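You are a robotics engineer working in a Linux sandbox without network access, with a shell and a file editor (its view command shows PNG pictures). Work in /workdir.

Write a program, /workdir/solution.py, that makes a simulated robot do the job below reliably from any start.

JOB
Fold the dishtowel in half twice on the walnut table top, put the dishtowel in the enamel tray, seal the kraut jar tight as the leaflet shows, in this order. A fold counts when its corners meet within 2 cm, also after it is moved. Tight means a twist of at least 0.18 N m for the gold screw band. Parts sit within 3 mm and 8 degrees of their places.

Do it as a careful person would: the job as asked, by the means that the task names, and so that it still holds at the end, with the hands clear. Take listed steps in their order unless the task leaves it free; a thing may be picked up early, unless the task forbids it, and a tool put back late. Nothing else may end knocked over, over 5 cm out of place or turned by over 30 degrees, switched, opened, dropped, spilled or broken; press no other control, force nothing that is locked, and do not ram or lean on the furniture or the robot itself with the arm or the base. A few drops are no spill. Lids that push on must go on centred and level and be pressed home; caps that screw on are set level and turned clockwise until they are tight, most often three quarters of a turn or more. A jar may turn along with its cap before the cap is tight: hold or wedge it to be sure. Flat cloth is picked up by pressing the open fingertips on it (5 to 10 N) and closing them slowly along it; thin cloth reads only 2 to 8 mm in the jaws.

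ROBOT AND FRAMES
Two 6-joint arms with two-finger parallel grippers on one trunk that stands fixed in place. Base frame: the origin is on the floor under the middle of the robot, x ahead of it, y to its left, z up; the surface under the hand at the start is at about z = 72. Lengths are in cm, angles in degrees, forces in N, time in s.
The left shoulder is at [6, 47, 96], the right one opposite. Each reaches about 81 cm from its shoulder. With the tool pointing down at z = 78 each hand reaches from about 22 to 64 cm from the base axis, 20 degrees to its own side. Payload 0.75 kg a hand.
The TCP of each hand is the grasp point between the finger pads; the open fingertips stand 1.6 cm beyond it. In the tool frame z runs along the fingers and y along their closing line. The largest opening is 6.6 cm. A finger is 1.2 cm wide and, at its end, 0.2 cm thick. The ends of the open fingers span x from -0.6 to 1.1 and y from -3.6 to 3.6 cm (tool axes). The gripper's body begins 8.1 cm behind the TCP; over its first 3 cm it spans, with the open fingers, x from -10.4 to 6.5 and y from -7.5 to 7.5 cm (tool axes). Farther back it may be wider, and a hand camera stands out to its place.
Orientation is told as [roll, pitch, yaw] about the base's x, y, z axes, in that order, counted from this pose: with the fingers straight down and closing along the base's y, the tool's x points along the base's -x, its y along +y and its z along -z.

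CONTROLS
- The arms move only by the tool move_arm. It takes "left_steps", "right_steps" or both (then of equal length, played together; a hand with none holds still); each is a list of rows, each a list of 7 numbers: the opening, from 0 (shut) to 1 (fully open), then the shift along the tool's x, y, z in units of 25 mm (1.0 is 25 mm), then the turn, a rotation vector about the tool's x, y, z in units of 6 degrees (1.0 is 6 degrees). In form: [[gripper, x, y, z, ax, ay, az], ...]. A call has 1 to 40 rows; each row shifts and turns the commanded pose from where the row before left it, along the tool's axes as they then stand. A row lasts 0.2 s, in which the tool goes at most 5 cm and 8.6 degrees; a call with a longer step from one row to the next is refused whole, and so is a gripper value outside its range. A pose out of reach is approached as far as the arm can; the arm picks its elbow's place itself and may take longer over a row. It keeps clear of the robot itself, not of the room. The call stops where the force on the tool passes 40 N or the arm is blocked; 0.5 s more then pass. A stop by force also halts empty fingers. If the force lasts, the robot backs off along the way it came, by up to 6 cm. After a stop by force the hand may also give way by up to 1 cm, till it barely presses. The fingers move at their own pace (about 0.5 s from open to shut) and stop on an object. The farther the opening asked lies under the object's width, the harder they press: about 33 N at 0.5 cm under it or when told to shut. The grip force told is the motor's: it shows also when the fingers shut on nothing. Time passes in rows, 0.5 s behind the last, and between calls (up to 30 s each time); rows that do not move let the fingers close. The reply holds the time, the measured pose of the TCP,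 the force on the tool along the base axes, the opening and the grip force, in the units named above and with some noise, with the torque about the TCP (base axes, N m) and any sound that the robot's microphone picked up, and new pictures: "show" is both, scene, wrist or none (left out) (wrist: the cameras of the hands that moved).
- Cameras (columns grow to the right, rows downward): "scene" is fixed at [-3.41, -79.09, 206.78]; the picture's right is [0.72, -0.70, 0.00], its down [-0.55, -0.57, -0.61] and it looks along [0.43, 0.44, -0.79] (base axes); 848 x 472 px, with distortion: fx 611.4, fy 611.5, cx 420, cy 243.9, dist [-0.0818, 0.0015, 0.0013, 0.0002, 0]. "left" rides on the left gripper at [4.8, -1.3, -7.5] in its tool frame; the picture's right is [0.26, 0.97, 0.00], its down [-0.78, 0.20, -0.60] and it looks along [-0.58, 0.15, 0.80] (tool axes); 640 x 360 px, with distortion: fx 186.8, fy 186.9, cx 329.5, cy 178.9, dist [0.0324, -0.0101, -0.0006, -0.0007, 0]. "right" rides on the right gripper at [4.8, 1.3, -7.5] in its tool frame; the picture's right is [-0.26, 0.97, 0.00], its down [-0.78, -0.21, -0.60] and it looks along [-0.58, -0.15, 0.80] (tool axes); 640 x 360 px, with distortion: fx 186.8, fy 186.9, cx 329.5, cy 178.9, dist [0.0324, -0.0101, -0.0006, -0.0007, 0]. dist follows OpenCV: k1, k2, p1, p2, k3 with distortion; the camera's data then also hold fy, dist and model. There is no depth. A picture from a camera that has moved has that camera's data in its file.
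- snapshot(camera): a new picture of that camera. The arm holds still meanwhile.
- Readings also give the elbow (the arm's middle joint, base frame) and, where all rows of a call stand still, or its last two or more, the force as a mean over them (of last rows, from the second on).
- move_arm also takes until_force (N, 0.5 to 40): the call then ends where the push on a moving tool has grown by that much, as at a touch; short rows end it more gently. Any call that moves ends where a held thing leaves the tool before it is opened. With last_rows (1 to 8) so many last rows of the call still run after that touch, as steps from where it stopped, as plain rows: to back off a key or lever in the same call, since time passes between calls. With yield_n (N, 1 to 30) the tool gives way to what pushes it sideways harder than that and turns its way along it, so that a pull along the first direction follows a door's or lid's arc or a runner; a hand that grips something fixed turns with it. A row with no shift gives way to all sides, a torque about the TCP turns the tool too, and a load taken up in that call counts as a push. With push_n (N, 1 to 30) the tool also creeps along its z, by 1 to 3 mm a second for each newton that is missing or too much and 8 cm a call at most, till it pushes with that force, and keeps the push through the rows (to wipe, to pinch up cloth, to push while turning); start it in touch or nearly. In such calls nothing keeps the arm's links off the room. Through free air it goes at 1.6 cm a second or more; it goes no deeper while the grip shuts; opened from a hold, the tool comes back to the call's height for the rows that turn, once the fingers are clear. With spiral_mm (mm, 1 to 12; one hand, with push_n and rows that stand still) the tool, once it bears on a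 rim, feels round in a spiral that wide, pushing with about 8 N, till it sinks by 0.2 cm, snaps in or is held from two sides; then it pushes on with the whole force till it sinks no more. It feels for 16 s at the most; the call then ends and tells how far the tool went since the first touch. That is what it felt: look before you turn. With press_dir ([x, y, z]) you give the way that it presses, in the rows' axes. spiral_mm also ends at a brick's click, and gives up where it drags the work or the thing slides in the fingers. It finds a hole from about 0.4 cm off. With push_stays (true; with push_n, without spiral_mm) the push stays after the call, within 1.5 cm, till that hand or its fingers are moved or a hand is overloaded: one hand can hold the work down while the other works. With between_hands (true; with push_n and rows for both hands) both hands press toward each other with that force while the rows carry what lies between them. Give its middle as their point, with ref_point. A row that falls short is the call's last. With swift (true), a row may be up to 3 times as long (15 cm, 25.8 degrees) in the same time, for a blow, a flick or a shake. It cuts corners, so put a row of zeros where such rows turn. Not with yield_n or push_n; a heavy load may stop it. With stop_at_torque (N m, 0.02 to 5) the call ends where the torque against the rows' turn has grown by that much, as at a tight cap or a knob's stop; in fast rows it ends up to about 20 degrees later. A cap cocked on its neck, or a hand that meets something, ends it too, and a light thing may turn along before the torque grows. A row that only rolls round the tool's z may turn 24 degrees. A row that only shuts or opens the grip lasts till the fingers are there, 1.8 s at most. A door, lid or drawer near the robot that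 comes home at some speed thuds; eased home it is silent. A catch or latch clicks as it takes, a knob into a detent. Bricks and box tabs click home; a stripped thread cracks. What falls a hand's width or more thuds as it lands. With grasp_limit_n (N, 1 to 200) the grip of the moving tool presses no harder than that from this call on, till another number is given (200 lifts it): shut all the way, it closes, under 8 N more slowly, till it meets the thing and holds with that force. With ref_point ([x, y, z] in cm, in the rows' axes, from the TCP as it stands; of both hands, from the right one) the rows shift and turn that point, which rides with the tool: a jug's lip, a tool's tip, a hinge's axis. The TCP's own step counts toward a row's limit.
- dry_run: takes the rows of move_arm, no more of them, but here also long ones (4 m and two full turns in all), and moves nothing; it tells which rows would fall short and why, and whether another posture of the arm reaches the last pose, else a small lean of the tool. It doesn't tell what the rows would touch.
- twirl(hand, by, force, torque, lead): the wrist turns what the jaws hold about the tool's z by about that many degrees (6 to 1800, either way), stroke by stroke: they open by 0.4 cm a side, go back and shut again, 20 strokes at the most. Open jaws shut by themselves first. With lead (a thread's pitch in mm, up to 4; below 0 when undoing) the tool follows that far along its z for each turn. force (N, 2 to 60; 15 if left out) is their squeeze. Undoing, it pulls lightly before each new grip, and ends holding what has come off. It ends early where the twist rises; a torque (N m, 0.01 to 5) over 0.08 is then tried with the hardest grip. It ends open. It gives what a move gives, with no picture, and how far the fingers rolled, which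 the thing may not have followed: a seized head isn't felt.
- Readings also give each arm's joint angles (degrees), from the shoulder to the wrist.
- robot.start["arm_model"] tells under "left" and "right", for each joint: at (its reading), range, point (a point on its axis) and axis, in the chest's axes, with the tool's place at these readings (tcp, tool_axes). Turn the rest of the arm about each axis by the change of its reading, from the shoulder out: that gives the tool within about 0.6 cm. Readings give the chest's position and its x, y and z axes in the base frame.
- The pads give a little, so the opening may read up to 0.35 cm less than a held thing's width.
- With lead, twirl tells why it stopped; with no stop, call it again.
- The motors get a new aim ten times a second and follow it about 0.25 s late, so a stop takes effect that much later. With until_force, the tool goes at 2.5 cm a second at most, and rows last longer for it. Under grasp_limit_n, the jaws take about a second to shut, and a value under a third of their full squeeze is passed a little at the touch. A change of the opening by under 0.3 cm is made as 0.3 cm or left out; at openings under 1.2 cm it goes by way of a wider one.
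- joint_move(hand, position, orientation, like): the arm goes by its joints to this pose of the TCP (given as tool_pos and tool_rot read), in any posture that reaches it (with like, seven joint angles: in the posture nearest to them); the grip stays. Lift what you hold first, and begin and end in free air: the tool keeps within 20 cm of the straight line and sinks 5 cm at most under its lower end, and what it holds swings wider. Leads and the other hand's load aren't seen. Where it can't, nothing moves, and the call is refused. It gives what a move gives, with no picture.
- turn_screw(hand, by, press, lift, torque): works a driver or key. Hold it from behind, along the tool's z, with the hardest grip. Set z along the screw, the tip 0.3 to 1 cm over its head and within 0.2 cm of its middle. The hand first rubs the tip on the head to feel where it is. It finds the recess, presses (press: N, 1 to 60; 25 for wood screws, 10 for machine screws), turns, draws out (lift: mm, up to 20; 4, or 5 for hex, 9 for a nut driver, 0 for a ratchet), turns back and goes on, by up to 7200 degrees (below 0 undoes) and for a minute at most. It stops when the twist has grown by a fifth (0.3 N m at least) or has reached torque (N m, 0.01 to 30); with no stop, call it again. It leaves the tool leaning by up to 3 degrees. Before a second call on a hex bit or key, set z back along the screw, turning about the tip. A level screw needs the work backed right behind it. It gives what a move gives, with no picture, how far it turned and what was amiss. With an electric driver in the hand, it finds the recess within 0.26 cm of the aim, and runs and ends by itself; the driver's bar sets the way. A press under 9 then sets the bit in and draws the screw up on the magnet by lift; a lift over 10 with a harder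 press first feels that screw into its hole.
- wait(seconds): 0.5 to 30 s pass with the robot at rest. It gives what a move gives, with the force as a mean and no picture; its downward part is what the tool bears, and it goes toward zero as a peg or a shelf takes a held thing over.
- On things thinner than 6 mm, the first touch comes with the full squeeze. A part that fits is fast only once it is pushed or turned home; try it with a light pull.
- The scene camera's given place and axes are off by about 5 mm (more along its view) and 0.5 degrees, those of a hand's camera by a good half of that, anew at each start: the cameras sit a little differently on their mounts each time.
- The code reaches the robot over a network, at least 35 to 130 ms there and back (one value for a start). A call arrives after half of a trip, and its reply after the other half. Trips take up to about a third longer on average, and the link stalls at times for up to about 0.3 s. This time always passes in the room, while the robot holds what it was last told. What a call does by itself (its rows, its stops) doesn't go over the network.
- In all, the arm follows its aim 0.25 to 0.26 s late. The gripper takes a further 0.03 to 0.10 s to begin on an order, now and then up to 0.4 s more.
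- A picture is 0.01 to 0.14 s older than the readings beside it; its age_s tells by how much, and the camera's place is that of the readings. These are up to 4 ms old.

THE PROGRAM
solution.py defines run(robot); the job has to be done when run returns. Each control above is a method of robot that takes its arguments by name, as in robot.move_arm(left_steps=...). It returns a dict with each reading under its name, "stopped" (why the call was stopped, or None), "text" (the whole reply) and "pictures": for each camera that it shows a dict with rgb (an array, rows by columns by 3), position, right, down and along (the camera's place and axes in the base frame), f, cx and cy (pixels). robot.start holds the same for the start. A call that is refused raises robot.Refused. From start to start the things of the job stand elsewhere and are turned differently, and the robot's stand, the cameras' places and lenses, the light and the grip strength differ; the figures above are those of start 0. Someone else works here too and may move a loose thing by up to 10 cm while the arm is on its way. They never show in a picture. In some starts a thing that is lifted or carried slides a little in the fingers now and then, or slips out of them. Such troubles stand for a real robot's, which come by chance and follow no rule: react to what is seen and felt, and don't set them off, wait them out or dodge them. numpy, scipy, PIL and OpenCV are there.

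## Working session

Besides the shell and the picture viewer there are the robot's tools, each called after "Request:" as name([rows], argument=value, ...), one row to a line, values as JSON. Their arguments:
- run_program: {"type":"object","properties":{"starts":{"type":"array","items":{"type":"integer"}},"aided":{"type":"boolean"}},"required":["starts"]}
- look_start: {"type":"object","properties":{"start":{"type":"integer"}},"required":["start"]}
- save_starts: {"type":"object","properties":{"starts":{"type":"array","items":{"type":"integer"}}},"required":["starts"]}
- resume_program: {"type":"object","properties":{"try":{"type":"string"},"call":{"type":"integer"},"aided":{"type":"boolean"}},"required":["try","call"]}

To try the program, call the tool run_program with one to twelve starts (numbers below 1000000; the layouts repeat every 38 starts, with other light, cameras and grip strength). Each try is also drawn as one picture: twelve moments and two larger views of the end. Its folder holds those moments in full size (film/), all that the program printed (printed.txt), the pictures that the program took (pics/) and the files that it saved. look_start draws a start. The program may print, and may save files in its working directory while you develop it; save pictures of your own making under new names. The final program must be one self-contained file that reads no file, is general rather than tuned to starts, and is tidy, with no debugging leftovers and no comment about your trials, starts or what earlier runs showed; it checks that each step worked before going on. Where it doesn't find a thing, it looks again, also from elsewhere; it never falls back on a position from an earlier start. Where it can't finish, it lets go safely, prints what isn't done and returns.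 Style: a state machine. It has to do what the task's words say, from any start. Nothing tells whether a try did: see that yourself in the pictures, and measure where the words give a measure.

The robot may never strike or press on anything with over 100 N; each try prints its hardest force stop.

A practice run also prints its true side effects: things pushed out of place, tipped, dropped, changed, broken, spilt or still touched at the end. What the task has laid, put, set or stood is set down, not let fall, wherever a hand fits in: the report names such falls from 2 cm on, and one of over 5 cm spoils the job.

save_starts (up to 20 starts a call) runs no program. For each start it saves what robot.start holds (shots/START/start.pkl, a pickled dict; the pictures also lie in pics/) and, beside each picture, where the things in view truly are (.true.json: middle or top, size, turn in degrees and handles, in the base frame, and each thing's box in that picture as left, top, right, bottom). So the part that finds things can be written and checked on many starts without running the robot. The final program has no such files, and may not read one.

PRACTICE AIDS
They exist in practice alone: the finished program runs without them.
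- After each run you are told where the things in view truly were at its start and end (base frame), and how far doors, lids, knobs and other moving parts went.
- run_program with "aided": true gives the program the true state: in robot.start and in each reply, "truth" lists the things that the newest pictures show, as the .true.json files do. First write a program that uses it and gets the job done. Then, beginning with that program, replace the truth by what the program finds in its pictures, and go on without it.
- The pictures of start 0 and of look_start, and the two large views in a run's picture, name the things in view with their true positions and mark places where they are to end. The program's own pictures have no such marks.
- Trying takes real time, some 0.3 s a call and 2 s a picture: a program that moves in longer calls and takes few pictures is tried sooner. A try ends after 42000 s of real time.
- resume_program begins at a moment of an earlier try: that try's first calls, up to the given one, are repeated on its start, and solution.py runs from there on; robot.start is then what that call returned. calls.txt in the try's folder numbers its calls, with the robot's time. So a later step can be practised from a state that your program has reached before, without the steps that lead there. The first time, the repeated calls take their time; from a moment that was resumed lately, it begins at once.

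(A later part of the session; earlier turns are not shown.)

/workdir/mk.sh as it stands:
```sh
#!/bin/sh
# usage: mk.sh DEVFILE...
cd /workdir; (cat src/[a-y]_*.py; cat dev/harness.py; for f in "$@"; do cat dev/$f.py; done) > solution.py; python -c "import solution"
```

```bash
cd /workdir; cat src/h_towel.py
```

```text
# ---------------------------------------------------------------- the towel

LENGTH, WIDTH = 40.2, 29.8      # of the open towel
BREADTH = 14.5                  # of the strip that the first fold makes
PINCH = 5.0                     # from the ends of the first crease to the hands that hold it
DEPTH = 2.4                     # how far a finger reaches under an edge
INSET = 8.0                     # from the corners to where the strip's end is held
TRAIL = 33.5                    # from the hand that drags the strip to its other end
SLIDE_ROLL, SLIDE_OPENING, LAND_ROLL, PITCH, POWER = 33, 4.0, 35, 0, 1.2


def level(v):
    return np.asarray(v, float) * (1, 1, 0)


def above(point, height):
    return at_height(point, TABLE + height)


def tip_way(point, heading, roll=0.0, tilt=0.0, opening=0.0):
    """The pose, and the opening, at which the lower fingertip is at a point."""
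    axes = tool_axes(heading, 0, roll) @ turn(-Y * tilt)
    tip = axes @ (0, -np.sign(roll) * opening / 2, FINGER) - UP * max(0.6 * axes[2, 0], -1.1 * axes[2, 0])
    return point - tip, axes, opening


def eased(arm, way):
    """A pose turned about its fingertips as little as brings it within reach."""
    tip = way[0] + FINGER * way[1][:, 2]
    for lean in range(0, 31, 3):
        axes = turn(np.cross(unit(level(tip - arm.shoulder)), UP) * lean) @ way[1]
        if arm.stretch(tip - FINGER * axes[:, 2], axes) > 3.2:
            break
    return tip - FINGER * axes[:, 2], axes, *way[2:]


def rolled_way(arm, point, heading, roll, tilt=0.0, opening=0.0):
    """As tip_way, with as much of the roll as the arm's reach allows."""
    ways = [tip_way(point, heading, roll * share, tilt, opening) for share in np.linspace(1, 0.05, 20)]
    return next((way for way in ways if arm.stretch(*way[:2]) > 3.3), None) or eased(arm, ways[-1])


def pressing(way, force):
    return *way, -UP * force


def towel_edge(views, start, end, reach=3.0, height=0.2):
    """Point and direction of the towel's outline near a stretch that has the towel on its left."""
    steps = np.arange(-reach - 0.6, reach + 0.6, 0.1)
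    points = np.linspace(above(start, height), above(end, height), 24)[:, None] + steps[:, None] * unit(np.cross(end - start, UP))
    towel, seen = from_above(views, points, "towel")
    signs = (2 * towel - 1) * (seen > 0.02)
    last = np.clip(np.cumsum(signs, 1).argmax(1), 5, len(steps) - 7)
    around = np.take_along_axis(signs, last[:, None] + np.arange(-5, 7), 1)
    points = points[np.arange(len(points)), last][(around[:, :6].mean(1) > 0.4) & (around[:, 6:].mean(1) < -0.4)]
    if len(points) < 6:
        raise Trouble("an edge of the towel is not where it should be")
    a, b = points[np.array(np.triu_indices(len(points), 3))]
    misses = np.abs(np.sum((points - a[:, None]) * unit(np.cross(b - a, UP))[:, None], -1))
    points = points[misses[np.minimum(misses, 0.4).sum(1).argmin()] < 0.4]
    along = np.linalg.svd(points - points.mean(0))[2][0]
    return level(points.mean(0)), unit(level(along)) * np.sign(along @ (end - start))


def crossing(first, second):
    return first[0] + first[1] * np.cross(second[0] - first[0], second[1])[2] / np.cross(first[1], second[1])[2]


class Patch:
    """A rectangle on the table. Its length runs along its heading; the towel's open edge is on its left."""

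    def __init__(self, middle, heading, length, breadth):
        self.middle, self.heading, self.length, self.breadth = level(middle), heading, length, breadth
        self.along, self.across = toward(heading), toward(heading + 90)

    def at(self, along, across=0.0):
        return self.middle + along * self.along + across * self.across

    def corners(self):
        return [self.at(a * self.length / 2, b * self.breadth / 2) for a, b in ((-1, -1), (1, -1), (1, 1), (-1, 1))]

    def points(self):
        spread = grid((-0.5, -0.5), (0.51, 0.51), 1 / 12, 0).reshape(-1, 3) * (self.length, self.breadth, 0)
        return above(self.middle, 0.7) + spread @ turn(UP * self.heading).T

    def fitted(self, views, reach=3.0, heights=(0.2,) * 4):
        """The rectangle nearest to the towel's outline."""
        corners = self.corners()
        edges = [towel_edge(views, 0.92 * a + 0.08 * b, 0.08 * a + 0.92 * b, reach, height)
                 for a, b, height in zip(corners, np.roll(corners, -1, 0), heights)]
        a, b, c, d = (crossing(edges[k - 1], edges[k]) for k in range(4))
        along = unit(b - a + c - d)
        return Patch((a + b + c + d) / 4, bearing(along), norm(b - a + c - d) / 2, np.cross(along, d - a + c - b)[2] / 2)


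class Folder:
    """Folds the towel twice and lays it in the tray.

    Both hands pinch up the towel's middle line and lay the doubled sheet down as a strip. The right
    hand slides a finger round to the strip's end and turns that end over onto the other. It then
    takes the second crease, so that the packet hangs, and lays it in the tray.
    """

    def __init__(self, handler):
        self.handler, self.rig, self.scene = handler, handler.rig, handler.scene
        self.left, self.right = self.rig.arms
        self.patch = None       # the towel, strip or packet, as it lies

    def clearance(self, patch):
        """How far a patch is from the nearest thing, or from overhanging the table."""
        points = patch.points()
        hands = [name for name in self.scene.boxes if name.startswith("hand")]
        return min(self.scene.gaps(points, hands).min(), points[:, 0].min() - self.scene.near_edge + 1.5)

    def fits(self, arm, way):
        return arm.stretch(*way[:2]) > 3 and self.scene.room(way[:2], way[2]) >= 0 and arm.reaches(*way[:2])

    def park(self, arm):
        side = np.sign(arm.shoulder[1])
        self.handler.travel(arm, (np.array([33, 30 * side, 95.0]), tool_axes(-45 * side, 10)), JAWS)

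    def look_down(self, arm, spot, distance=24, steep=10, heading=None):
        return self.handler.look_at(arm, above(spot, 0), distance, steep, bearing(spot - arm.shoulder) if heading is None else heading)

    def upright_way(self, arm, point, heading, opening, ways=()):
        """The pose with both fingertips at a point that is tipped no more than reach and room ask."""
        for tilt in (*range(0, 44, 3), -4, -8):
            if self.fits(arm, tip_way(above(point, 0.3), heading, 0, tilt, opening)):
                return tilt
        return None

    def find(self, views):
        middle, axes, contrast = find_rectangle(views, "towel", (WIDTH, LENGTH), TABLE, ((14, -50), (82, 45)))
        if contrast < 0.5:
            raise Trouble("the towel is not to be seen lying open")
        self.patch = Patch(middle, bearing(axes[:, 1]), LENGTH, WIDTH).fitted(views)

    # The first fold

    def holds(self, patch, offset=0.0):
        """For each hand its point on a line along the patch, and its heading."""
        return {arm: (patch.at(side * (LENGTH / 2 - PINCH), offset), patch.heading - 90 - 90 * side)
                for arm, side in ((self.left, 1), (self.right, -1))}

    def pinch(self):
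        """Pinch up the towel's middle line near both its ends. Returns how each hand is tipped."""
        rig, tilts = self.rig, {}
        for arm in rig.arms:
            self.handler.plan_for(arm)
            point, heading = self.holds(self.patch)[arm]
            tilts[arm] = self.upright_way(arm, point, heading, 6.0)
            if tilts[arm] is None:
                raise Trouble("there is no room to pinch the towel")

        def way(arm, height, opening=6.0):
            point, heading = self.holds(self.patch)[arm]
            return eased(arm, tip_way(above(point, height), heading, 0, tilts[arm], opening))

        for arm in rig.arms:
            self.handler.travel(arm, way(arm, 14)[:2], 6.0)
        self.patch = self.patch.fitted([rig.look(arm) for arm in rig.arms])
        note(self, 'flat') #DEV
        rig.move({arm: [way(arm, 6), way(arm, 3)] for arm in rig.arms}, still=1)
        rig.settle(rig.arms, 0.2, 2)
        empty = rig.arms
        for force in (13, 18, 22):
            rig.move({arm: [way(arm, 0.2), pressing(way(arm, 0.2), force)] for arm in empty}, speed=5, free=False, still=1, may_stop=True)
            rig.grip(empty, 4.5, 3, 1.5, 0, 0, grasp_limit_n=200)
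            if rig.stopped:
                rig.grip(empty, 0, 0)
            rig.move({arm: [way(arm, 0.2, 0), way(arm, 1.4, 0)] for arm in empty}, speed=6, free=False, still=1, may_stop=True)
            empty = [arm for arm in rig.arms if arm.width < 0.1]
            if not empty:
                return tilts
            rig.grip(empty, 6.0, 6.0)
        raise Trouble("the towel does not come up in the fingers")

    def end_way(self, strip, inset, opening, tilt=0.0):
        """The right hand with a finger under the strip's right end, this far from the corners."""
        point = strip.at(DEPTH - LENGTH / 2, BREADTH / 2 - inset)
        return tip_way(above(point, 0.4), strip.heading - 90, SLIDE_ROLL, tilt, opening)

    def landing_way(self, end, heading, roll):
        return tip_way(above(end - DEPTH * toward(heading), 1.0), heading - 90, -roll, PITCH)

    def landing_roll(self, end, heading):
        """How far the right hand can roll over where it lays one end of the strip on the other."""
        return next((roll for roll in range(LAND_ROLL, 0, -3) if self.right.stretch(*self.landing_way(end, heading, roll)[:2]) > 3.5), -20)

    def second_place(self, strip):
        """Cost and place for the strip's left end during the second fold: near the right hand, off the tray."""
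        options = []
        for drag in range(2, 26, 2):
            end = strip.at(LENGTH / 2 - drag)
            gap = self.scene.boxes["tray"].distance(Patch(end - 20 * strip.along, strip.heading, 1, BREADTH).points()).min()
            if gap < 1:
                break
            options.append((LAND_ROLL - self.landing_roll(end, strip.heading) + 6 * (gap < 6) + 0.1 * drag, end))
        return min(options, key=lambda option: option[0], default=(99, None))

    def strip_place(self):
        """Where the first fold is best laid."""
        options = []
        for x, y, heading in itertools.product(np.arange(31, 50, 1.5), np.arange(-7, 7.1, 1), (82, 90, 98)):
            strip = Patch((x, self.patch.middle[1] + y, 0), heading, LENGTH + 1.4, BREADTH + 1)
            if (gap := self.clearance(strip)) > 0.4:
                cost = 8 * max(2.5 - gap, 0) + 0.4 * abs(x - 35.5) + 0.5 * abs(y) + 0.2 * abs(heading - 90)
                options.append((cost + self.second_place(strip)[0], strip))
        for _, strip in sorted(options, key=lambda option: option[0]):
            if all(self.fits(self.right, self.end_way(strip, inset, SLIDE_OPENING)) for inset in (INSET, BREADTH - 3)):
                return strip
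        return None

    def lay_strip(self, strip, tilts):
        """Lift the pinched line till the sheet hangs doubled, and lay the sheet down away from the robot."""
        rig, start, hang = self.rig, self.patch, WIDTH / 2 - 2

        def stage(middle, heading, height, roll=0.0):
            line = Patch(middle, heading, 0, 0)
            return {arm: eased(arm, tip_way(above(point + 0.35 * unit(point - line.middle), height), facing,
                                            roll * np.sign(arm.shoulder[1]), tilts[arm]))
                    for arm, (point, facing) in self.holds(line).items()}

        def play(stages, **options):
            rig.move({arm: [step[arm] for step in stages] for arm in rig.arms}, free=False, **options)

        last = strip.at(0, 1.7 - BREADTH / 2)
        first = last + (hang + 4) * strip.across
        play([stage(start.middle, start.heading, height) for height in (4, hang / 2, hang + 2)], speed=9)
        play([stage(start.middle + (first - start.middle) * share, start.heading + (strip.heading - start.heading) * share,
                    hang + 4 - 2 * (share == 1), -10 * share) for share in (0.2, 0.7, 1)], speed=10, still=3)
        play([stage(last + back * strip.across, strip.heading, height, roll) for back, height, roll
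              in ((hang + 4, hang + 1.2, -10), (hang + 1, hang - 1.8, -10), (hang - 3, hang - 4.5, 0), (2, 3, 0), (0, 0.8, 0))], speed=8)
        self.patch = Patch(strip.middle, strip.heading, LENGTH, BREADTH)

    def fold_once(self):
        strip = self.strip_place()
        if not strip:
            raise Trouble("there is no room to lay the first fold")
        log('strip', strip.middle, strip.heading, self.clearance(strip), self.second_place(strip)) #DEV
        self.lay_strip(strip, self.pinch())
        views = [self.rig.look(arm) for arm in self.rig.arms]
        note(self, 'laid') #DEV

    # The second fold

    def pin(self):
        """The left hand lets go of the crease and holds the strip down near its middle."""
        rig, arm, strip = self.rig, self.left, self.patch
        rig.grip([arm], 1.5, 3)
        rig.move({arm: [raised(arm.goal, 1.5), eased(arm, raised(arm.goal, 4)), eased(arm, (*raised(arm.goal, 8), JAWS))]}, speed=10)
        self.handler.plan_for(arm)
        for along in range(-4, 15, 2):
            point = strip.at(along, 0.5)
            tilt = next((tilt for tilt in range(6, 40, 4) if self.fits(arm, tip_way(above(point, 0.3), strip.heading - 180, 0, tilt, JAWS))), None)
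            if tilt:
                ways = [eased(arm, tip_way(above(point, height), strip.heading - 180, 0, tilt, JAWS)) for height in (8, 3, 0.3)]
                log('pin', along, tilt) #DEV
                view, = rig.move_and_look({arm: ways[:1]})
                rig.move({arm: ways[1:] + [pressing(ways[2], 8)]}, speed=6, free=False, may_stop=True)
                return ways
        raise Trouble("there is no room to hold the strip down")

    def right_end(self, views):
        """The corner at the strip's right end."""
        strip = self.patch
        corner = strip.at(-LENGTH / 2, BREADTH / 2)
        return crossing(towel_edge(views, corner + 9 * strip.along, corner + strip.along),
                        towel_edge(views, corner - 0.5 * strip.across, corner - 4.5 * strip.across))

    def take_end(self):
        """Slide the finger that is under the crease round to the middle of the strip's end, and grip there."""
        rig, arm = self.rig, self.right
        pin = self.pin()
        note(self, 'pinned') #DEV
        strip = self.patch
        start = level(arm.goal[0] + FINGER * arm.goal[1][:, 2])
        bend = strip.at(DEPTH - LENGTH / 2, (start - strip.middle) @ strip.across)
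        end = strip.at(DEPTH - LENGTH / 2, BREADTH / 2 - INSET)

        def way(point, swung, opening=SLIDE_OPENING):
            return rolled_way(arm, above(point, 0.4), strip.heading - swung, SLIDE_ROLL, 0, opening)

        rig.move({arm: [way(start, 0, 0)]}, speed=8, free=False)
        rig.move({arm: [way(start, 0)]}, speed=6, free=False, still=2, may_stop=True)
        rig.move({arm: [way(bend + (end - bend) * share, swung) for swung, share in ((15, 0), (35, 0), (55, 0.03), (72, 0.12), (85, 0.4))]},
                 speed=8, free=False)
        view, = rig.move_and_look({arm: [way(end, 90)]}, speed=5, free=False)
        note(self, 'slid', [view]) #DEV
        corner = self.right_end([view])
        corner = true_right(self, corner) #DEV
        rig.move({arm: [self.end_way(strip, INSET, SLIDE_OPENING * share, PITCH) for share in (1, 0.66, 0.33, 0)]},
                 speed=3, free=False, still=3, may_stop=True)
        if rig.stopped:
            rig.grip([arm], 0, 0)
        self.inset, self.depth = (corner - end) @ strip.across, (end - corner) @ strip.along - 0.6
        log('grip', self.inset, self.depth, arm.width) #DEV
        rig.move({self.left: [pin[2], pin[1], pin[0]]}, speed=10, free=False)
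        note(self, 'gripped', rig.look(arm)) #DEV
        if arm.width < 0.15:
            raise Trouble("the strip's end is not in the fingers")

    def left_end(self, views, guess):
        """The corner at the strip's left end, and the strip's heading."""
        corner = guess.at(0, BREADTH / 2)
        side = towel_edge(views, corner - 1.5 * guess.along, corner - 13 * guess.along, 4)
        return crossing(side, towel_edge(views, corner - 12 * guess.across, corner - 1.5 * guess.across, 5)), bearing(-side[1])

    def turn_over(self):
        """Drag the strip toward the right hand, then lay the held end on the other."""
        rig, arm, strip = self.rig, self.right, self.patch
        start, end = level(arm.goal[0] + FINGER * arm.goal[1][:, 2]), self.second_place(strip)[1]
        far = start + strip.along * ((end - start) @ strip.along - TRAIL)
        self.park(self.left)
        rig.move({arm: [tip_way(above(point, height), strip.heading - 90, roll, PITCH) for point, height, roll
                        in ((start + 2 * strip.along, 6, 30), ((start + far) / 2 + 2 * strip.along, 12, 28), (far, 15, 25))]},
                 speed=10, free=False)
        views = [self.look_down(self.left, end - 2 * strip.along + 3 * strip.across, 22, 30, -70)]
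        note(self, 'dragged', views) #DEV
        corner, heading = self.left_end(views, Patch(end, strip.heading, 0, 0))
        corner = true_left(self, corner, heading) #DEV
        self.park(self.left)
        target = corner - 0.65 * toward(heading) - self.inset * toward(heading + 90)
        heading = bearing(target - far)
        along, flap = toward(heading), LENGTH / 2 - self.depth - 1
        target -= self.depth * along
        log('landing', target, heading, self.landing_roll(target + DEPTH * along, heading)) #DEV

        def way(share):
            point = above(target - along * flap * (1 - share), 1.0 + (flap - 0.6) * (1 - share ** POWER) ** (1 / POWER))
            return rolled_way(arm, point, heading - 90, -min(LAND_ROLL, 75 * share), PITCH)

        rig.move({arm: [tip_way(above(target - along * (flap + 7), flap + 0.8), heading - 90, 15, PITCH)] + [way(share) for share in (0, 0.15, 0.3, 0.45)]},
                 speed=9, free=False)
        note(self, 'falling', rig.look(arm)) #DEV
        rig.move({arm: [way(share) for share in (0.6, 0.75, 0.87, 0.95, 1)]}, speed=7, free=False, still=1)
        note(self, 'landed', rig.look(arm)) #DEV
        rig.move({arm: [rolled_way(arm, above(target + along * out, height), heading - 90, -LAND_ROLL * share, PITCH, opening)
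                        for out, height, share, opening in ((0, 1, 1, 1.2), (0, 1, 1, 2.5), (self.depth + 0.7, 1.2, 1, 2.5), (self.depth + 1, 7, 0.5, JAWS))]},
                 speed=5, free=False)
        self.patch = Patch(corner - 10 * along - toward(heading + 90) * BREADTH / 2, heading, 20, BREADTH)

    def inspect_packet(self, floor=0.0):
        packet = self.patch
        views = [self.look_down(self.right, packet.at(-3, 2), 22)]
        corner = packet.at(packet.length / 2, BREADTH / 2)
        views += [self.look_down(self.right, corner, 14, 35, packet.heading - spin) for spin in (90, 130)]
        note(self, 'packet', views) #DEV
        self.patch = packet.fitted(views, 3, np.add((1, 0.3, 0.3, 1.2), floor))
        note(self, 'fitted') #DEV

    def fold_again(self):
        self.take_end()
        self.turn_over()
        self.inspect_packet()

    # Into the tray

    def scoop_way(self, packet, depth, height=0.1, opening=6.0):
        """The right hand with a finger this far under the second crease."""
        return tip_way(above(packet.at(depth - packet.length / 2), height), packet.heading - 90, 32, 0, opening)

    def make_way(self):
        """Slide the packet off the tray if a finger cannot get under its crease."""
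        rig, arm, packet = self.rig, self.right, self.patch
        self.handler.plan_for(arm)
        shift = next((shift for shift in range(12) if self.fits(arm, self.scoop_way(packet, shift - 1.8, 0.2))), None)
        if shift is None:
            raise Trouble("there is no room to take the packet")
        if shift:
            log('shove', shift) #DEV
            ways = [eased(arm, tip_way(above(packet.at(along), height), packet.heading - 90, 0, 0, 5.0))
                    for along, height in ((-1, 7), (-1, 0.5), (shift, 0.5), (shift, 7))]
            self.handler.travel(arm, ways[0][:2], 5.0)
            rig.move({arm: [ways[1], pressing(ways[1], 7), pressing(ways[2], 7), ways[2], ways[3]]}, speed=5, free=False)
            self.patch = Patch(packet.at(shift + 1), packet.heading, packet.length, packet.breadth)
            self.inspect_packet()

    def tray_ways(self):
        """Poses that lay the hanging packet along the tray, from first to last."""
        tray, hang = self.scene.boxes["tray"], self.patch.length - DEPTH
        nearer = -tray.axes[:, 0] * np.sign(tray.axes[0, 0])
        for roll, back in itertools.product((25, 32, 15, 38, 5), (nearer, -nearer)):
            end = tray.middle + back * (self.patch.length / 2 - DEPTH - 0.7)
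            ways = [eased(self.right, tip_way(above(end + back * out, height), bearing(back) + 90, roll * share, 0, opening))
                    for out, height, share, opening in (
                        (-hang - 3, hang + 5, 0.2, 0), (-hang - 2, hang + 2.5, 0.2, 0), (0.7 - hang, hang - 0.3, 0.4, 0),
                        (3.5 - hang, hang - 3, 0.6, 0), (-2.5, 4.7, 1, 0), (0, 1.5, 1, 0),
                        (0, 1.3, 1, 1.5), (0, 1.3, 1, 3.5), (2.3, 2.2, 1, 3.5), (3.2, 7, 0.5, JAWS))]
            if all(self.fits(self.right, way) for way in ways[:1] + ways[5:]):
                return ways, Patch(tray.middle - 0.7 * back, bearing(-back), self.patch.length, BREADTH)
        raise Trouble("there is no way to lay the packet in the tray")

    def carry(self):
        rig, arm = self.rig, self.right
        self.make_way()
        packet, (ways, laid) = self.patch, self.tray_ways()
        self.handler.travel(arm, self.scoop_way(packet, -1.8, 3)[:2], 6.0)
        rig.settle([arm], 0.2, 2)
        rig.move({arm: [self.scoop_way(packet, -1.8), self.scoop_way(packet, DEPTH + 0.2)]}, speed=4, free=False, still=1, may_stop=True)
        note(self, 'scooped', rig.look(arm)) #DEV
        rig.move({arm: [self.scoop_way(packet, DEPTH + 0.2, 0.3, opening) for opening in (4.8, 3.6, 2.4, 1.2, 0)]},
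                 speed=2, free=False, still=3, may_stop=True)
        if rig.stopped:
            rig.grip([arm], 0, 0)
        note(self, 'taken', rig.look(arm)) #DEV
        hang = packet.length - DEPTH
        rig.move({arm: [eased(arm, tip_way(above(packet.at(DEPTH + on - packet.length / 2), height), packet.heading - 90, roll))
                        for on, height, roll in ((0.7, 3.5, 20), (3, 0.55 * hang, 5), (0.6 * hang, hang + 3, 0), (0.6 * hang, hang + 5, 0))]},
                 speed=10, free=False)
        rig.move({arm: ways[:1]}, speed=9, free=False, still=5)
        note(self, 'hanging', rig.look(arm)) #DEV
        rig.move({arm: ways[1:6]}, speed=8, free=False, still=1)
        note(self, 'down', rig.look(arm)) #DEV
        rig.move({arm: ways[6:]}, speed=6, free=False)
        self.patch = laid
        self.inspect_packet(0.4)
```

```bash
cd /workdir; cat dev/t1.py; cat dev/harness.py
```

```text
def corners(): return np.array(TAP.T['dishtowel']['own_corners'])
def spread():
    C=corners(); return np.round([norm(C[i]-C[j]) for i,j in((0,3),(1,2),(0,1),(3,2),(0,2),(1,3))],1)
def note(f,tag,views=None):
    p=f.patch; C=corners(); H=np.array(TAP.T['dishtowel']['corners']); m=(C[0]+C[3])/2
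    TAP.kept.append((len(TAP.log)-1,tag,(p.middle,p.heading,p.length,p.breadth),C,H))
    if tag=='flat': return log(tag,'err',(p.middle-C.mean(0))[:2],round(p.heading-bearing(C[0]-C[1]+C[3]-C[2]),1),round(p.length,1),round(p.breadth,1))
    if tag=='fitted': return log(tag,p.middle[:2],round(p.heading),round(p.length,1),round(p.breadth,1),'corners at',np.array([(C.mean(0)-p.middle)@p.along,(C.mean(0)-p.middle)@p.across]),H.tolist())
    if tag in('laid','pinned','slid','gripped'): return log(tag,spread()[:2],' '.join(f"c{i}({(C[i]-p.middle)@p.along:+.1f},{(C[i]-p.middle)@p.across:+.1f},{C[i,2]-72:.1f})" for i in(0,3,2,1)))
    log(tag,'REL',' '.join(f"c{i}({(C[i]-m)@p.along:+.1f},{(C[i]-m)@p.across:+.1f})" for i in(0,3,2,1)),'max',spread().max(),'z',(C[[0,3,2,1],2]-72).round(1).tolist(),'top',TAP.T['dishtowel']['top_z'],'m',m[:2].round(1).tolist(),'w',TAP.rig.right.width)
def true_right(f,c):
    C=corners(); p=f.patch; t=level(C[1]+C[2])/2-.6*p.along; log('right corner err',round((c-t)@p.along,2),round((c-t)@p.across,2)); return t
def true_left(f,c,hd):
    C=corners(); t=level(C[0]+C[3])/2+.65*toward(hd); log('left corner err',round((c-t)@toward(hd),2),round((c-t)@toward(hd+90),2),'heading',round(hd,1)); return t
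def true_scene(scene):
    T=TAP.T; scene.near_edge=T[NAMES['table']]['top'][0]-34.5
    for k in ['jar']+PARTS:
        if t:=T.get(NAMES[k]):
            b=Body(k,np.zeros(3),turn(UP*t['yaw']*1.7)@turn(X*t['tilt']*(t['tilt']>5))@UP); scene.bodies[k]=b.moved(np.array(t['centre'])-b.middle).resting(t['foot_top_z'][0] if t['tilt']<30 else 72)
    if t:=T.get(NAMES['board']): scene.boxes['board']=Box(at_height(t.get('centre',t.get('top')),72),(19.4,8.4,2),turn(UP*(t['yaw']+90)))
def tolerant(name,fallback):
    real=getattr(Folder,name)
    def f(s,*a):
        try: return real(s,*a)
        except Trouble as e: log('PERCEPTION',name,e); return fallback(s,*a)
    setattr(Folder,name,f)
tolerant('right_end',lambda s,v:np.zeros(3)); tolerant('left_end',lambda s,v,g:(np.zeros(3),g.heading))
#     slide roll, opening, land roll, pitch, inset, depth
PLAN={0:(33,4,35,0,8,2.4),2:(45,6.5,35,0,8,2.4),3:(33,4,35,0,8,2.4),4:(42,4,35,0,8,2.4),5:(33,6.5,35,12,8,2.4),6:(33,4,12,0,8,2.4),7:(33,4,35,0,7,2.9),8:(45,4,22,0,8,2.9),11:(42,6.5,35,0,9,2.4),13:(33,4,35,0,9,2.9),14:(42,4,35,12,8,2.4),44:(33,4,22,0,7,2.4)}
def experiment(tap):
    global SLIDE_ROLL,SLIDE_OPENING,LAND_ROLL,PITCH,INSET,DEPTH
    if START in PLAN: SLIDE_ROLL,SLIDE_OPENING,LAND_ROLL,PITCH,INSET,DEPTH=PLAN[START]; log(PLAN[START])
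    rig=new_rig(tap); scene,_=cached_calibration(rig); true_scene(scene); h=Handler(rig,scene); f=Folder(h); tap.f=f
    C=corners(); f.patch=Patch(C.mean(0),bearing(C[0]-C[1]+C[3]-C[2]),LENGTH,WIDTH)
    for k,b in list(scene.bodies.items()):
        if box_distance(np.abs([(b.middle-f.patch.middle)@f.patch.along,(b.middle-f.patch.middle)@f.patch.across])-[20.1,14.9])<b.radius-.3: log('on towel',k); del scene.bodies[k]
    for a in rig.arms: f.park(a)
    f.fold_once(); f.fold_again(); f.carry()


# ================================================================ DEV HARNESS
import os, pickle, time, traceback
np.set_printoptions(precision=2, suppress=True, linewidth=200)
START = int(os.getcwd().split("start")[-1].split("_")[0]) if "start" in os.getcwd() else -1
LOGF = open('log.txt', 'w') if START >= 0 else None
NAMES=dict(weight='stoneware pickle weight',gasket='orange jar gasket',lid='white airlock lid',band='gold screw band',bung='black rubber bung',chamber='clear airlock chamber',bell='green airlock bell',cap='red airlock cap',jar='kraut jar',board='airlock parts board',tray='enamel tray',towel='dishtowel',leaflet='kraut jar leaflet',table='walnut table top')
class Tap:
    def __init__(s, r): s.r = r; s.start = r.start; s.Refused = r.Refused; s.log = [('start', {}, r.start, None)]; s.last = r.start; s.T = {}; s.rig = None; s.up(r.start); s.kept = []
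    def up(s, r):
        for t in r.get('truth') or []: s.T[t['name']] = t
    def __getattr__(s, n):
        def f(**k):
            r = getattr(s.r, n)(**k); s.up(r)
            s.log.append((n, k, r, [(a.aim.copy(), a.goal, a.band.copy()) for a in s.rig.arms] if s.rig else None))
            if 'time_s' in r: s.last = r
            if r.get('stopped'): log('   STOP', r['stopped'][:150])
            for key in r:
                if 'out of reach' in key: log('   SHORT', key[:10], str(r[key])[:200])
                if any(w in key for w in ('sound', 'heard', 'click', 'microphone')): log('   SOUND', key, r[key])
            return r
        return f
TAP = None
def log(*a):
    if LOGF: print(f"[{len(TAP.log)-1} t{TAP.last['time_s']:.0f}]" if TAP else '', *a, file=LOGF, flush=True)
def describe(b):
    t = TAP.T.get(NAMES.get(b.name))
    return f"{b.name} {b.middle.round(1)} lean {b.lean:.0f} m{b.merit:.2f}" + (f" err {b.middle - t['centre']} T{t['tilt']}" if t else '')
def true_offset(n):
    t, j = TAP.T.get(NAMES[n]), TAP.T.get('kraut jar')
    return t and j and f"{np.subtract(t['centre'], j['centre'])[:2]} z{t['foot_top_z'][0] - 72:.1f} T{t['tilt']}"
def keep(sealer, views, base):
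    h = sealer.handler
    TAP.kept.append((len(TAP.log) - 1, sealer.part, base.name, [(v.arm.name, v.eye.copy()) for v in views], {n: (b.foot, b.axis) for n, b in h.scene.bodies.items()}, h.load and (h.held().foot, h.held().axis)))
def cached_calibration(rig, force=False):
    f = f'/workdir/dev/cal/{START}.v2'
    if os.path.exists(f) and not force:
        cal, features, tray = pickle.load(open(f, 'rb')); views = []
        for a, c in zip(rig.arms, cal): a.offsets, a.sag, a.mount, a.white = c
    else:
        views = survey(rig); features = calibrate(rig.arms, views)
        for a in rig.arms: balance_white(a, views)
        s = Scene(); s.add_tray(views); tray = s.boxes['tray']; tray = tray.middle, tray.half * 2, tray.axes
        pickle.dump(([(a.offsets, a.sag, a.mount, a.white) for a in rig.arms], features, tray), open(f, 'wb'))
    pickle.dump([(a.offsets, a.sag, a.mount) for a in rig.arms], open('cal.pkl', 'wb'))
    for a in rig.arms: a.goal = a.pose
    scene = Scene(); scene.boxes |= find_leaflet(features); scene.boxes['tray'] = Tray(*tray)
    return scene, views
def run(robot):
    global TAP
    TAP = Tap(robot)
    try: experiment(TAP)
    except Exception: log(traceback.format_exc()); print(traceback.format_exc()[-300:])
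    finally: pickle.dump(TAP.log, open('log.pkl', 'wb')); pickle.dump(TAP.kept, open('kept.pkl', 'wb'))
def new_rig(tap):
    tap.rig = Rig(tap); return tap.rig
```

```bash
cd /workdir; cat src/a_base.py src/c_rig.py
```

```text
"""Fold a dishtowel twice, lay it in the tray, and seal the kraut jar with its airlock lid.

Lengths are in cm and angles in degrees. A pose is a pair (position, axes as columns).
"""
import functools
import itertools

import cv2
import numpy as np
from scipy import ndimage, optimize, sparse

X, Y, UP = np.eye(3)
TABLE = 72.0
FINGER = 1.6        # from the TCP to the fingertips
JAWS = 6.6          # largest opening
JOINTS = [0, 1, 3, 4, 5, 6]
POINTING_DOWN = np.diag([-1.0, 1.0, -1.0])
FINGER_SECTIONS = np.array([        # corners of a finger's cross sections, from its inner face
    [[-half, 0, z], [half, 0, z], [half, thick, z], [-half, thick, z]]
    for z, half, thick in ((1.6, 0.62, 0.25), (0, 0.9, 0.8), (-2.8, 1.5, 2.2), (-3.8, 2.2, 4.0), (-8, 2.4, 4.3))])


class Trouble(Exception):
    """A step did not work."""


# ---------------------------------------------------------------- geometry

def norm(v):
    return np.linalg.norm(v, axis=-1)


def unit(v):
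    v = np.asarray(v, float)
    return v / np.maximum(norm(v), 1e-12)[..., None]


def turn(vector):
    """Rotation matrix of a rotation vector."""
    return cv2.Rodrigues(np.radians(np.asarray(vector, float)))[0]


def turn_of(matrix):
    """Rotation vector of a rotation matrix."""
    half = (matrix - matrix.T)[[2, 0, 1], [1, 2, 0]] / 2
    cosine = (np.trace(matrix) - 1) / 2
    if cosine < -0.99:
        return np.degrees(cv2.Rodrigues(np.ascontiguousarray(matrix))[0].ravel())
    return unit(half) * np.degrees(np.arctan2(norm(half), cosine))


def angle(a, b):
    return np.degrees(np.arccos(np.clip(np.sum(unit(a) * unit(b), -1), -1, 1)))


def swing(a, b):
    """The smallest rotation that takes direction a to direction b."""
    return turn(unit(np.cross(a, b) + 1e-9 * Y) * angle(a, b))


def bearing(v):
    return np.degrees(np.arctan2(v[1], v[0]))


def toward(heading):
    return turn(UP * heading) @ X


def wrap(degrees, period=360):
    return (degrees + period / 2) % period - period / 2


def at_height(point, z):
    return np.array([point[0], point[1], z], float)


def tool_axes(heading, tilt=0.0, roll=0.0):
    """Fingers down with the camera behind them, then tipped forward along the heading."""
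    return turn(UP * heading) @ turn(-Y * tilt) @ turn(X * roll) @ POINTING_DOWN


def grid(low, high, step, z):
    """Points over a rectangle of the plane at height z, x along the rows and y along the columns."""
    xs, ys = (np.arange(low[k], high[k], step) for k in (0, 1))
    return np.stack(np.meshgrid(xs, ys, [z], indexing="ij"), -1)[:, :, 0]


def box_distance(beyond):
    """Signed distance from a box, given how far points lie beyond its faces."""
    return norm(np.maximum(beyond, 0)) + np.minimum(beyond.max(-1), 0)


def raised(pose, height):
    return pose[0] + UP * height, pose[1]


def cross_matrix(v):
    return np.cross(np.eye(3), v[..., None, :])


# ---------------------------------------------------------------- arms

class Arm:
    """Kinematics of one arm, with its calibration and an estimate of its joints' friction.

    A joint moves only once its command leads it by more than its friction holds. The lead
    needed is the middle of that dead band plus or minus its half width; both are tracked.
    """

    STIFFNESS = np.array([300.0, 300, 300, 60, 60, 60])     # N cm per degree
    HALF_BAND = np.array([0.16, 0.0, 0.45, 0.18, 0.25, 0.16])
    FINE_GAIN = np.array([4.0, 22, 6, 2, 2.5, 1.5])         # lead per degree still to go

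    def __init__(self, name, reading):
        self.name = name
        model = reading["arm_model"][name]
        chest = np.round(reading["chest position"], 1)
        self.home = np.array(model["at"])[JOINTS]
        self.limits = np.array(model["range"])[JOINTS]
        self.pivots = np.array(model["point"])[JOINTS] + chest
        self.hinges = unit(np.array(model["axis"])[JOINTS])
        self.tool = np.array(model["tcp"]) + chest, turn(turn_of(np.array(model["tool_axes"]).T))
        self.shoulder = self.pivots[1]
        self.hand = np.sign(self.hinges[0, 2])          # the arms are mirror images
        self.wrist_length = norm(self.tool[0] - self.pivots[4])
        self.span = norm(self.pivots[2] - self.shoulder) + norm(self.pivots[4] - self.pivots[2])
        self.offsets, self.sag, self.white = np.zeros(6), np.zeros(6), np.ones(3)
        self.band = np.zeros((6, 2))
        self.band_doubt = np.tile(np.diag([0.5, 0.04]) ** 2, (6, 1, 1))
        self.read(reading)
        self.opening = self.width
        self.forget_command()
        camera = reading["pictures"][name]
        position, axes = self.command
        self.mount = (axes.T @ (camera["position"] - position), axes.T @ camera_axes(camera))

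    def forward(self, q):
        """Tool pose and Jacobian (per degree) for joint angles q."""
        axes, shift, hinges, pivots = np.eye(3), np.zeros(3), [], []
        for hinge, pivot, change in zip(self.hinges, self.pivots, q - self.home):
            hinges.append(axes @ hinge)
            pivots.append(axes @ pivot + shift)
            step = turn(hinge * change)
            shift = shift + axes @ (pivot - step @ pivot)
            axes = axes @ step
        position, hinges = axes @ self.tool[0] + shift, np.array(hinges)
        levers = np.radians(np.cross(hinges, position - np.array(pivots)))
        return position, axes @ self.tool[1], np.vstack([levers.T, hinges.T])

    def inverse(self, position, axes, q):
        for _ in range(60):
            p, r, jacobian = self.forward(q)
            error = np.r_[position - p, turn_of(axes @ r.T)]
            if np.abs(error).max() < 1e-3:
                break
            step = np.linalg.solve(jacobian.T @ jacobian + 1e-5 * np.eye(6), jacobian.T @ error)
            q = q + step * min(1, 15 / np.abs(step).max())
        return q

    def levers(self, q):
        """Lever of the hand's weight about each joint."""
        _, axes, jacobian = self.forward(q)
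        return -np.degrees(jacobian[2]) + np.cross(jacobian[3:].T, 11 * axes[:, 2])[:, 2]

    def true_pose(self, q):
        return self.forward(q + self.offsets + self.sag * self.levers(q))[:2]

    def joints_for(self, position, axes, near=None):
        """Joint readings at which the tool truly has this pose."""
        if near is None:
            near = np.array([0.0, 15, 90, 0, 70, 0])
            near[0] = self.hand * bearing(position - self.wrist_length * axes[:, 2] - self.shoulder)
            upright = swing(axes[:, 2], -UP) @ axes
            near[5] = wrap(near[0] - self.hand * bearing(-upright[:, 0]))
        q = self.inverse(position, axes, near + self.offsets) - self.offsets
        return q - self.sag * self.levers(q)

    def stretch(self, position, axes):
        """How much the arm lacks of being straight."""
        return self.span - norm(position - self.wrist_length * axes[:, 2] - self.shoulder)

    def reaches(self, position, axes, spare=2.5):
        if self.stretch(position, axes) < spare:
            return False
        q = self.joints_for(position, axes)
        return bool(np.all((q > self.limits[:, 0] + 4) & (q < self.limits[:, 1] - 4)) and abs(q[3]) < 110 and q[4] > 18
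                    and norm(self.true_pose(q)[0] - position) < 0.1)

    @property
    def pose(self):
        return self.true_pose(self.q)

    def camera_pose(self, q):
        position, axes = self.true_pose(q)
        return position + axes @ self.mount[0], axes @ self.mount[1]

    def read(self, reading):
        """Take the joint angles, refined by the tool's pose, whose position has finer digits."""
        roll, pitch, yaw = reading[self.name + "_tool_rot"]
        q = np.array(reading[self.name + "_joint angles"])[JOINTS]
        position, axes, jacobian = self.forward(q)
        error = np.r_[reading[self.name + "_tool_pos"] - position, turn_of(tool_axes(yaw, -pitch, roll) @ axes.T)]
        weighted = jacobian.T * [25, 25, 25, 1, 1, 1]
        self.q = q + np.linalg.solve(weighted @ jacobian + np.eye(6), weighted @ error)
        self.width = reading[self.name + "_gripper_width"]
        self.force = np.array(reading.get(self.name + "_mean force", reading[self.name + "_wrist_force"]))
        self.torque = np.array(reading[self.name + "_wrist_torque"])

    def forget_command(self):
        """The robot has made the measured pose its commanded one."""
        self.aim = self.q.copy()
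        self.command = self.forward(self.aim)[:2]
        self.goal, self.push = self.pose, np.zeros(3)
        self.band[:, 0] = 0
        self.band_doubt[:, 0, :] = self.band_doubt[:, :, 0] = 0
        self.band_doubt[:, 0, 0] = 0.3 ** 2

    def dead_band(self, q):
        load = max(self.levers(q)[1], 10)
        middle = self.band[:, 0] + [0, 0.4 - 0.026 * load, 0.05, 0, -0.05, 0]
        half = self.band[:, 1] + self.HALF_BAND + [0, 0.026 * load, 0, 0, 0, 0]
        return middle, np.maximum(half, 0.03)

    def learn_friction(self, before):
        """Kalman update of the dead bands after a move through free air."""
        middle, half = self.dead_band(self.q)
        travel = min(norm(self.q - before), 40)
        self.band_doubt += np.diag([0.04 + 0.008 * travel, 0.001 * travel]) ** 2
        for j in np.flatnonzero(np.abs(self.stroke) > 0.25):
            row = np.array([1, np.sign(self.stroke[j])])
            surprise = self.farthest[j] - self.q[j] - row[1] * half[j] - middle[j]
            gain = self.band_doubt[j] @ row / (row @ self.band_doubt[j] @ row + 0.08 ** 2)
            self.band[j] += gain * surprise
            self.band_doubt[j] -= np.outer(gain, row @ self.band_doubt[j])
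        self.band[:, 0] += 0.5 * (np.abs(self.stroke) <= 0.25) * np.clip(self.wanted - self.q, -0.15, 0.15)

    def error(self):
        """How far the fingers are from their goal."""
        (p0, r0), (p1, r1) = self.pose, self.goal
        return norm(p1 - p0) + 2 * np.radians(norm(turn_of(r0.T @ r1)))

    def split_turn(self, pose):
        """The turn from the goal to a pose, as a swing and a spin that the wrist's range allows."""
        whole, spin = self.goal[1].T @ pose[1], 0.0
        if norm(turn_of(whole)) > (45 if abs(self.q[5]) < 125 else 8):
            spin = self.hand * (self.joints_for(*pose)[5] - self.joints_for(*self.goal)[5])
        return turn_of(whole @ turn(-UP * spin)), spin

    def turn_to(self, pose):
        rest, spin = self.split_turn(pose)
        return norm(rest + UP * spin)

    def path(self, pose, count):
        """Poses on the straight way from the goal to a pose, which becomes the goal."""
        (p0, r0), (p1, r1) = self.goal, pose
        rest, spin = self.split_turn(pose)
        self.goal = np.array(p1, float), r1
        return [(p0 + (p1 - p0) * t, r0 @ turn(rest * t) @ turn(UP * spin * t))
                for t in np.arange(1, count + 1) / count]

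    def row_toward(self, aim, opening):
        """The longest allowed row toward these joint angles."""
        self.aim = aim
        position, axes, _ = self.forward(aim)
        shift = self.command[1].T @ (position - self.command[0])
        spin = turn_of(self.command[1].T @ axes)
        share = 1 / max(1, norm(shift) / 4.9, norm(spin) / 8.5)
        self.arrived = share == 1
        self.command = self.command[0] + self.command[1] @ shift * share, self.command[1] @ turn(spin * share)
        return [float(np.clip(opening / JAWS, 0, 1)), *(shift * share / 2.5).tolist(), *(spin * share / 6).tolist()]

    def rows(self, poses, openings, pushes):
        """Rows that lead each joint by its friction, and by what makes the tool push as asked."""
        rows, q = [], self.q
        self.wanted, self.stroke = self.q, np.zeros(6)
        for pose, opening, push in zip(poses, openings, pushes):
            q = self.joints_for(*pose, q)
            step = q - self.wanted
            self.stroke = np.where(step * self.stroke < -1e-4, 0, self.stroke) + step
            self.wanted = q
            middle, half = self.dead_band(q)
            lead = middle + half * np.tanh(self.FINE_GAIN * self.stroke / half)
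            lead += np.degrees(self.forward(q)[2][:3].T @ push) / self.STIFFNESS
            rows.append(self.row_toward(q + lead, opening))
        while not self.arrived:
            rows.append(self.row_toward(self.aim, self.opening))
        self.farthest = self.aim
        return rows

    def stirring_rows(self, point, shift, radius, phase):
        """Rows that shift a point of the tool and swing it out and back in a level spiral.

        The motion comes mostly from the wrist, so that the big joints keep pressing down.
        """
        position, _, jacobian = self.forward(self.q)
        ease = np.array([0.3, 0, 0.1, 1, 1, 0])
        motion = jacobian[:3] + np.radians(np.cross(jacobian[3:].T, point - position)).T
        joints = ease[:, None] * np.linalg.pinv(motion * ease)
        centre = self.aim + joints @ shift
        offsets = [radius * np.sin(np.pi * step / 18) ** 0.6 * toward(phase + 55 * step) for step in range(1, 18)]
        return [self.row_toward(centre + joints @ offset, self.opening) for offset in offsets + [np.zeros(3)]]

    def rolling_rows(self, degrees, pace):
        """Rows that turn the last joint alone, clockwise as seen from behind the hand."""
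        count, spin = int(np.ceil(abs(degrees) / pace)), turn(UP * degrees)
        self.command, self.goal = (self.command[0], self.command[1] @ spin), (self.goal[0], self.goal[1] @ spin)
        self.aim = self.inverse(*self.command, self.aim + np.eye(6)[5] * self.hand * degrees)
        return [[float(self.opening / JAWS), 0, 0, 0, 0, 0, float(degrees / count / 6)]] * count

    def resting_row(self):
        """A row that takes the lead off the joints, which would else creep on."""
        return self.row_toward(self.wanted + self.dead_band(self.wanted)[0], self.opening)


# ---------------------------------------------------------------- moving

class Rig:
    """The robot, moved in true poses."""

    def __init__(self, robot):
        self.robot = robot
        self.left, self.right = self.arms = [Arm(name, robot.start) for name in ("left", "right")]
        self.stopped = None

    def call(self, control, **arguments):
        reply = getattr(self.robot, control)(**arguments)
        if "left_tool_pos" in reply:
            for arm in self.arms:
                arm.read(reply)
        return reply

    def look(self, arm):
        return View(self.call("snapshot", camera=arm.name)["pictures"][arm.name], arm)

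    def move(self, plans, speed=14.0, free=True, still=0, may_stop=False, **options):
        """Lead each arm in plans through its list of poses, all in step. Returns the reply.

        A pose may carry two more items: the opening to arrive with, and the force to push with.
        With free set the hands are taken to touch nothing, so that their lag tells of friction.
        """
        tracks = {arm: ([], [], []) for arm in plans}
        for stage in zip(*plans.values()):
            stage = [(way[:2], arm.opening if len(way) < 3 or way[2] is None else way[2], way[3] if len(way) > 3 else 0 * UP)
                     for arm, way in zip(plans, stage)]
            count = int(np.ceil(max(max(norm(pose[0] - arm.goal[0]) / (0.2 * speed), norm(push - arm.push) / 4,
                                        arm.turn_to(pose) / min(6.5, 0.5 * speed + 1), 1)
                                    for arm, (pose, _, push) in zip(plans, stage))))
            for arm, (pose, opening, push) in zip(plans, stage):
                poses, openings, pushes = tracks[arm]
                poses.extend(arm.path(pose, count))
                openings.extend(np.linspace(arm.opening, opening, count + 1)[1:])
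                pushes.extend(np.linspace(arm.push, push, count + 1)[1:])
                arm.opening, arm.push = opening, push
        before = {arm: arm.q for arm in plans}
        rows = {arm: arm.rows(*track) for arm, track in tracks.items()}
        total = max(map(len, rows.values())) + still
        for arm, listed in rows.items():
            listed.extend([[listed[-1][0]] + [0] * 6] * (total - len(listed)))
            if free and still:
                listed.append(arm.resting_row())
        total += bool(free and still)
        show = options.pop("show", None)
        for part in np.array_split(np.arange(total), -(-total // 40)):
            if show and part[-1] == total - 1:
                options["show"] = show
            reply = self.play({arm: [listed[i] for i in part] for arm, listed in rows.items()}, **options)
            if self.stopped:
                break
        if free and not self.stopped:
            for arm in plans:
                arm.learn_friction(before[arm])
        if self.stopped and not may_stop:
            raise Trouble("a move was cut short: " + self.stopped)
        return reply

    def move_and_look(self, plans, **options):
        pictures = self.move(plans, still=1, show="wrist", **options)["pictures"]
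        return [View(pictures[arm.name], arm) for arm in plans]

    def play(self, rows, **options):
        """Play ready-made rows for some arms."""
        reply = self.call("move_arm", **{arm.name + "_steps": listed for arm, listed in rows.items()}, **options)
        self.stopped = reply["stopped"] or next((key for key in reply if "out of reach" in key), None)
        if self.stopped:
            for arm in rows:
                arm.forget_command()
        return reply

    def grip(self, arms, *openings, **options):
        """Take the fingers through these openings while the hands stay as they are."""
        for arm in arms:
            arm.opening = openings[-1]
        return self.play({arm: [[float(opening / JAWS)] + [0] * 6 for opening in openings] for arm in arms}, **options)

    def roll(self, arm, degrees, pace=20, **options):
        return self.play({arm: arm.rolling_rows(degrees, pace)}, **options)

    def settle(self, arms, within=0.05, tries=6):
        """Correct the hands until they are at their goals. Returns the largest error left."""
        for attempt in range(tries + 1):
            errors = [arm.error() for arm in arms]
            off = [arm for arm, error in zip(arms, errors) if error > within]
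            if not off or attempt == tries:
                return max(errors)
            self.move({arm: [arm.goal] for arm in off}, still=1)


CALIBRATION_POSES = [       # of the left hand: x, y, z, heading, tilt, roll
    (33, 16, 98, -25, 15, 0), (38, 15, 91, -40, 15, 10), (46, 16, 89, -50, 5, -10), (48, 20, 90, -10, 5, -14),
    (42, 22, 95, 0, 25, 0), (32, 24, 91, 15, 10, 14), (29, 34, 97, 5, 28, 0), (32, 42, 90, -15, 5, -14),
    (38, 48, 96, -30, 25, 8), (48, 46, 90, -65, 8, 14), (52, 38, 92, -40, 15, -8), (46, 36, 102, -5, 25, 0),
    (44, 32, 90, 35, 5, 0), (38, 28, 100, -20, 5, 0),
]


def survey(rig):
    """Take both hand cameras round the table and return their views."""
    views = []
    for x, y, z, heading, tilt, roll in CALIBRATION_POSES:
        views += rig.move_and_look({arm: [(np.array([x, side * y, z]), tool_axes(side * heading, tilt, side * roll), JAWS)]
                                    for arm, side in ((rig.left, 1), (rig.right, -1))})
    return views
```

```bash
cd /workdir/dev; OMP_NUM_THREADS=1 timeout 550 python3 mockt.py "[0,2,3,4,5,6,7,8,11,13,14,44]" 2>&1 | cut -c1-200 | tail -40
```

```text
0 ok t116 cpu3 gap (2.7, 19) near 21.5 things (0.7, 49, 'r') bad 0  | [38.5  -5.78  0.  ] 90 2 | pin 0 38 | roll 32 | shove  
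2 ok t122 cpu3 gap (2.7, 19) near 21.5 things (-0.3, 24, 'r') bad 0  | [35.5  -9.05  0.  ] 90 3 | pin 0 38 | roll 35 | shove  
3 ok t116 cpu3 gap (2.7, 19) near 25.2 things (0.5, 47, 'r') bad 0  | [34.    4.23  0.  ] 90 3 | pin 0 38 | roll 11 | shove  
4 ok t121 cpu4 gap (2.7, 19) near 21.4 things (0.5, 47, 'r') bad 0  | [35.5  -0.77  0.  ] 82 1 | pin 0 38 | roll 23 | shove  
5 ok t122 cpu3 gap (2.7, 19) near 22.7 things (0.9, 47, 'r') bad 0  | [34.   -1.88  0.  ] 90 3 | pin 0 38 | roll 35 | shove  
6 ok t120 cpu2 gap (2.7, 19) near 20.0 things (0.9, 47, 'r') bad 0  | [35.5  -5.62  0.  ] 90 4 | pin 0 38 | roll 12 | shove  
7 ok t126 cpu3 gap (2.7, 19) near 23.7 things (0.7, 49, 'r') bad 0  | [32.5  -2.48  0.  ] 90 1 | pin 0 38 | roll 35 | shove  
8 ok t119 cpu3 gap (2.8, 19) near 20.0 things (-0.2, 24, 'r') bad 0  | [37.   -8.67  0.  ] 98 2 | pin 0 38 | roll 22 | shove  
11 ok t124 cpu3 gap (2.7, 19) near 22.8 things (-0.1, 24, 'r') bad 0  | [34.   -9.78  0.  ] 90 4 | pin 0 38 | roll 32 | shove  
13 ok t151 cpu4 gap (2.7, 19) near 20.6 things (0.7, 24, 'r') bad 0  | [31.   -6.78  0.  ] 98 2 | pin 2 30 | roll 32 | shove 2 
14 ok t120 cpu4 gap (2.7, 19) near 22.8 things (0.8, 47, 'r') bad 0  | [34.  -1.2  0. ] 90 3.00 | pin 0 38 | roll 35 | shove  
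44 ok t136 cpu4 gap (2.7, 19) near 20.0 things (0.9, 52, 'r') bad 0  | [35.5  -5.62  0.  ] 90 4 | pin 0 38 | roll 22 | shove 1 
```

```bash
cd /workdir; ./mk.sh t1
```

```text
(no output)
```

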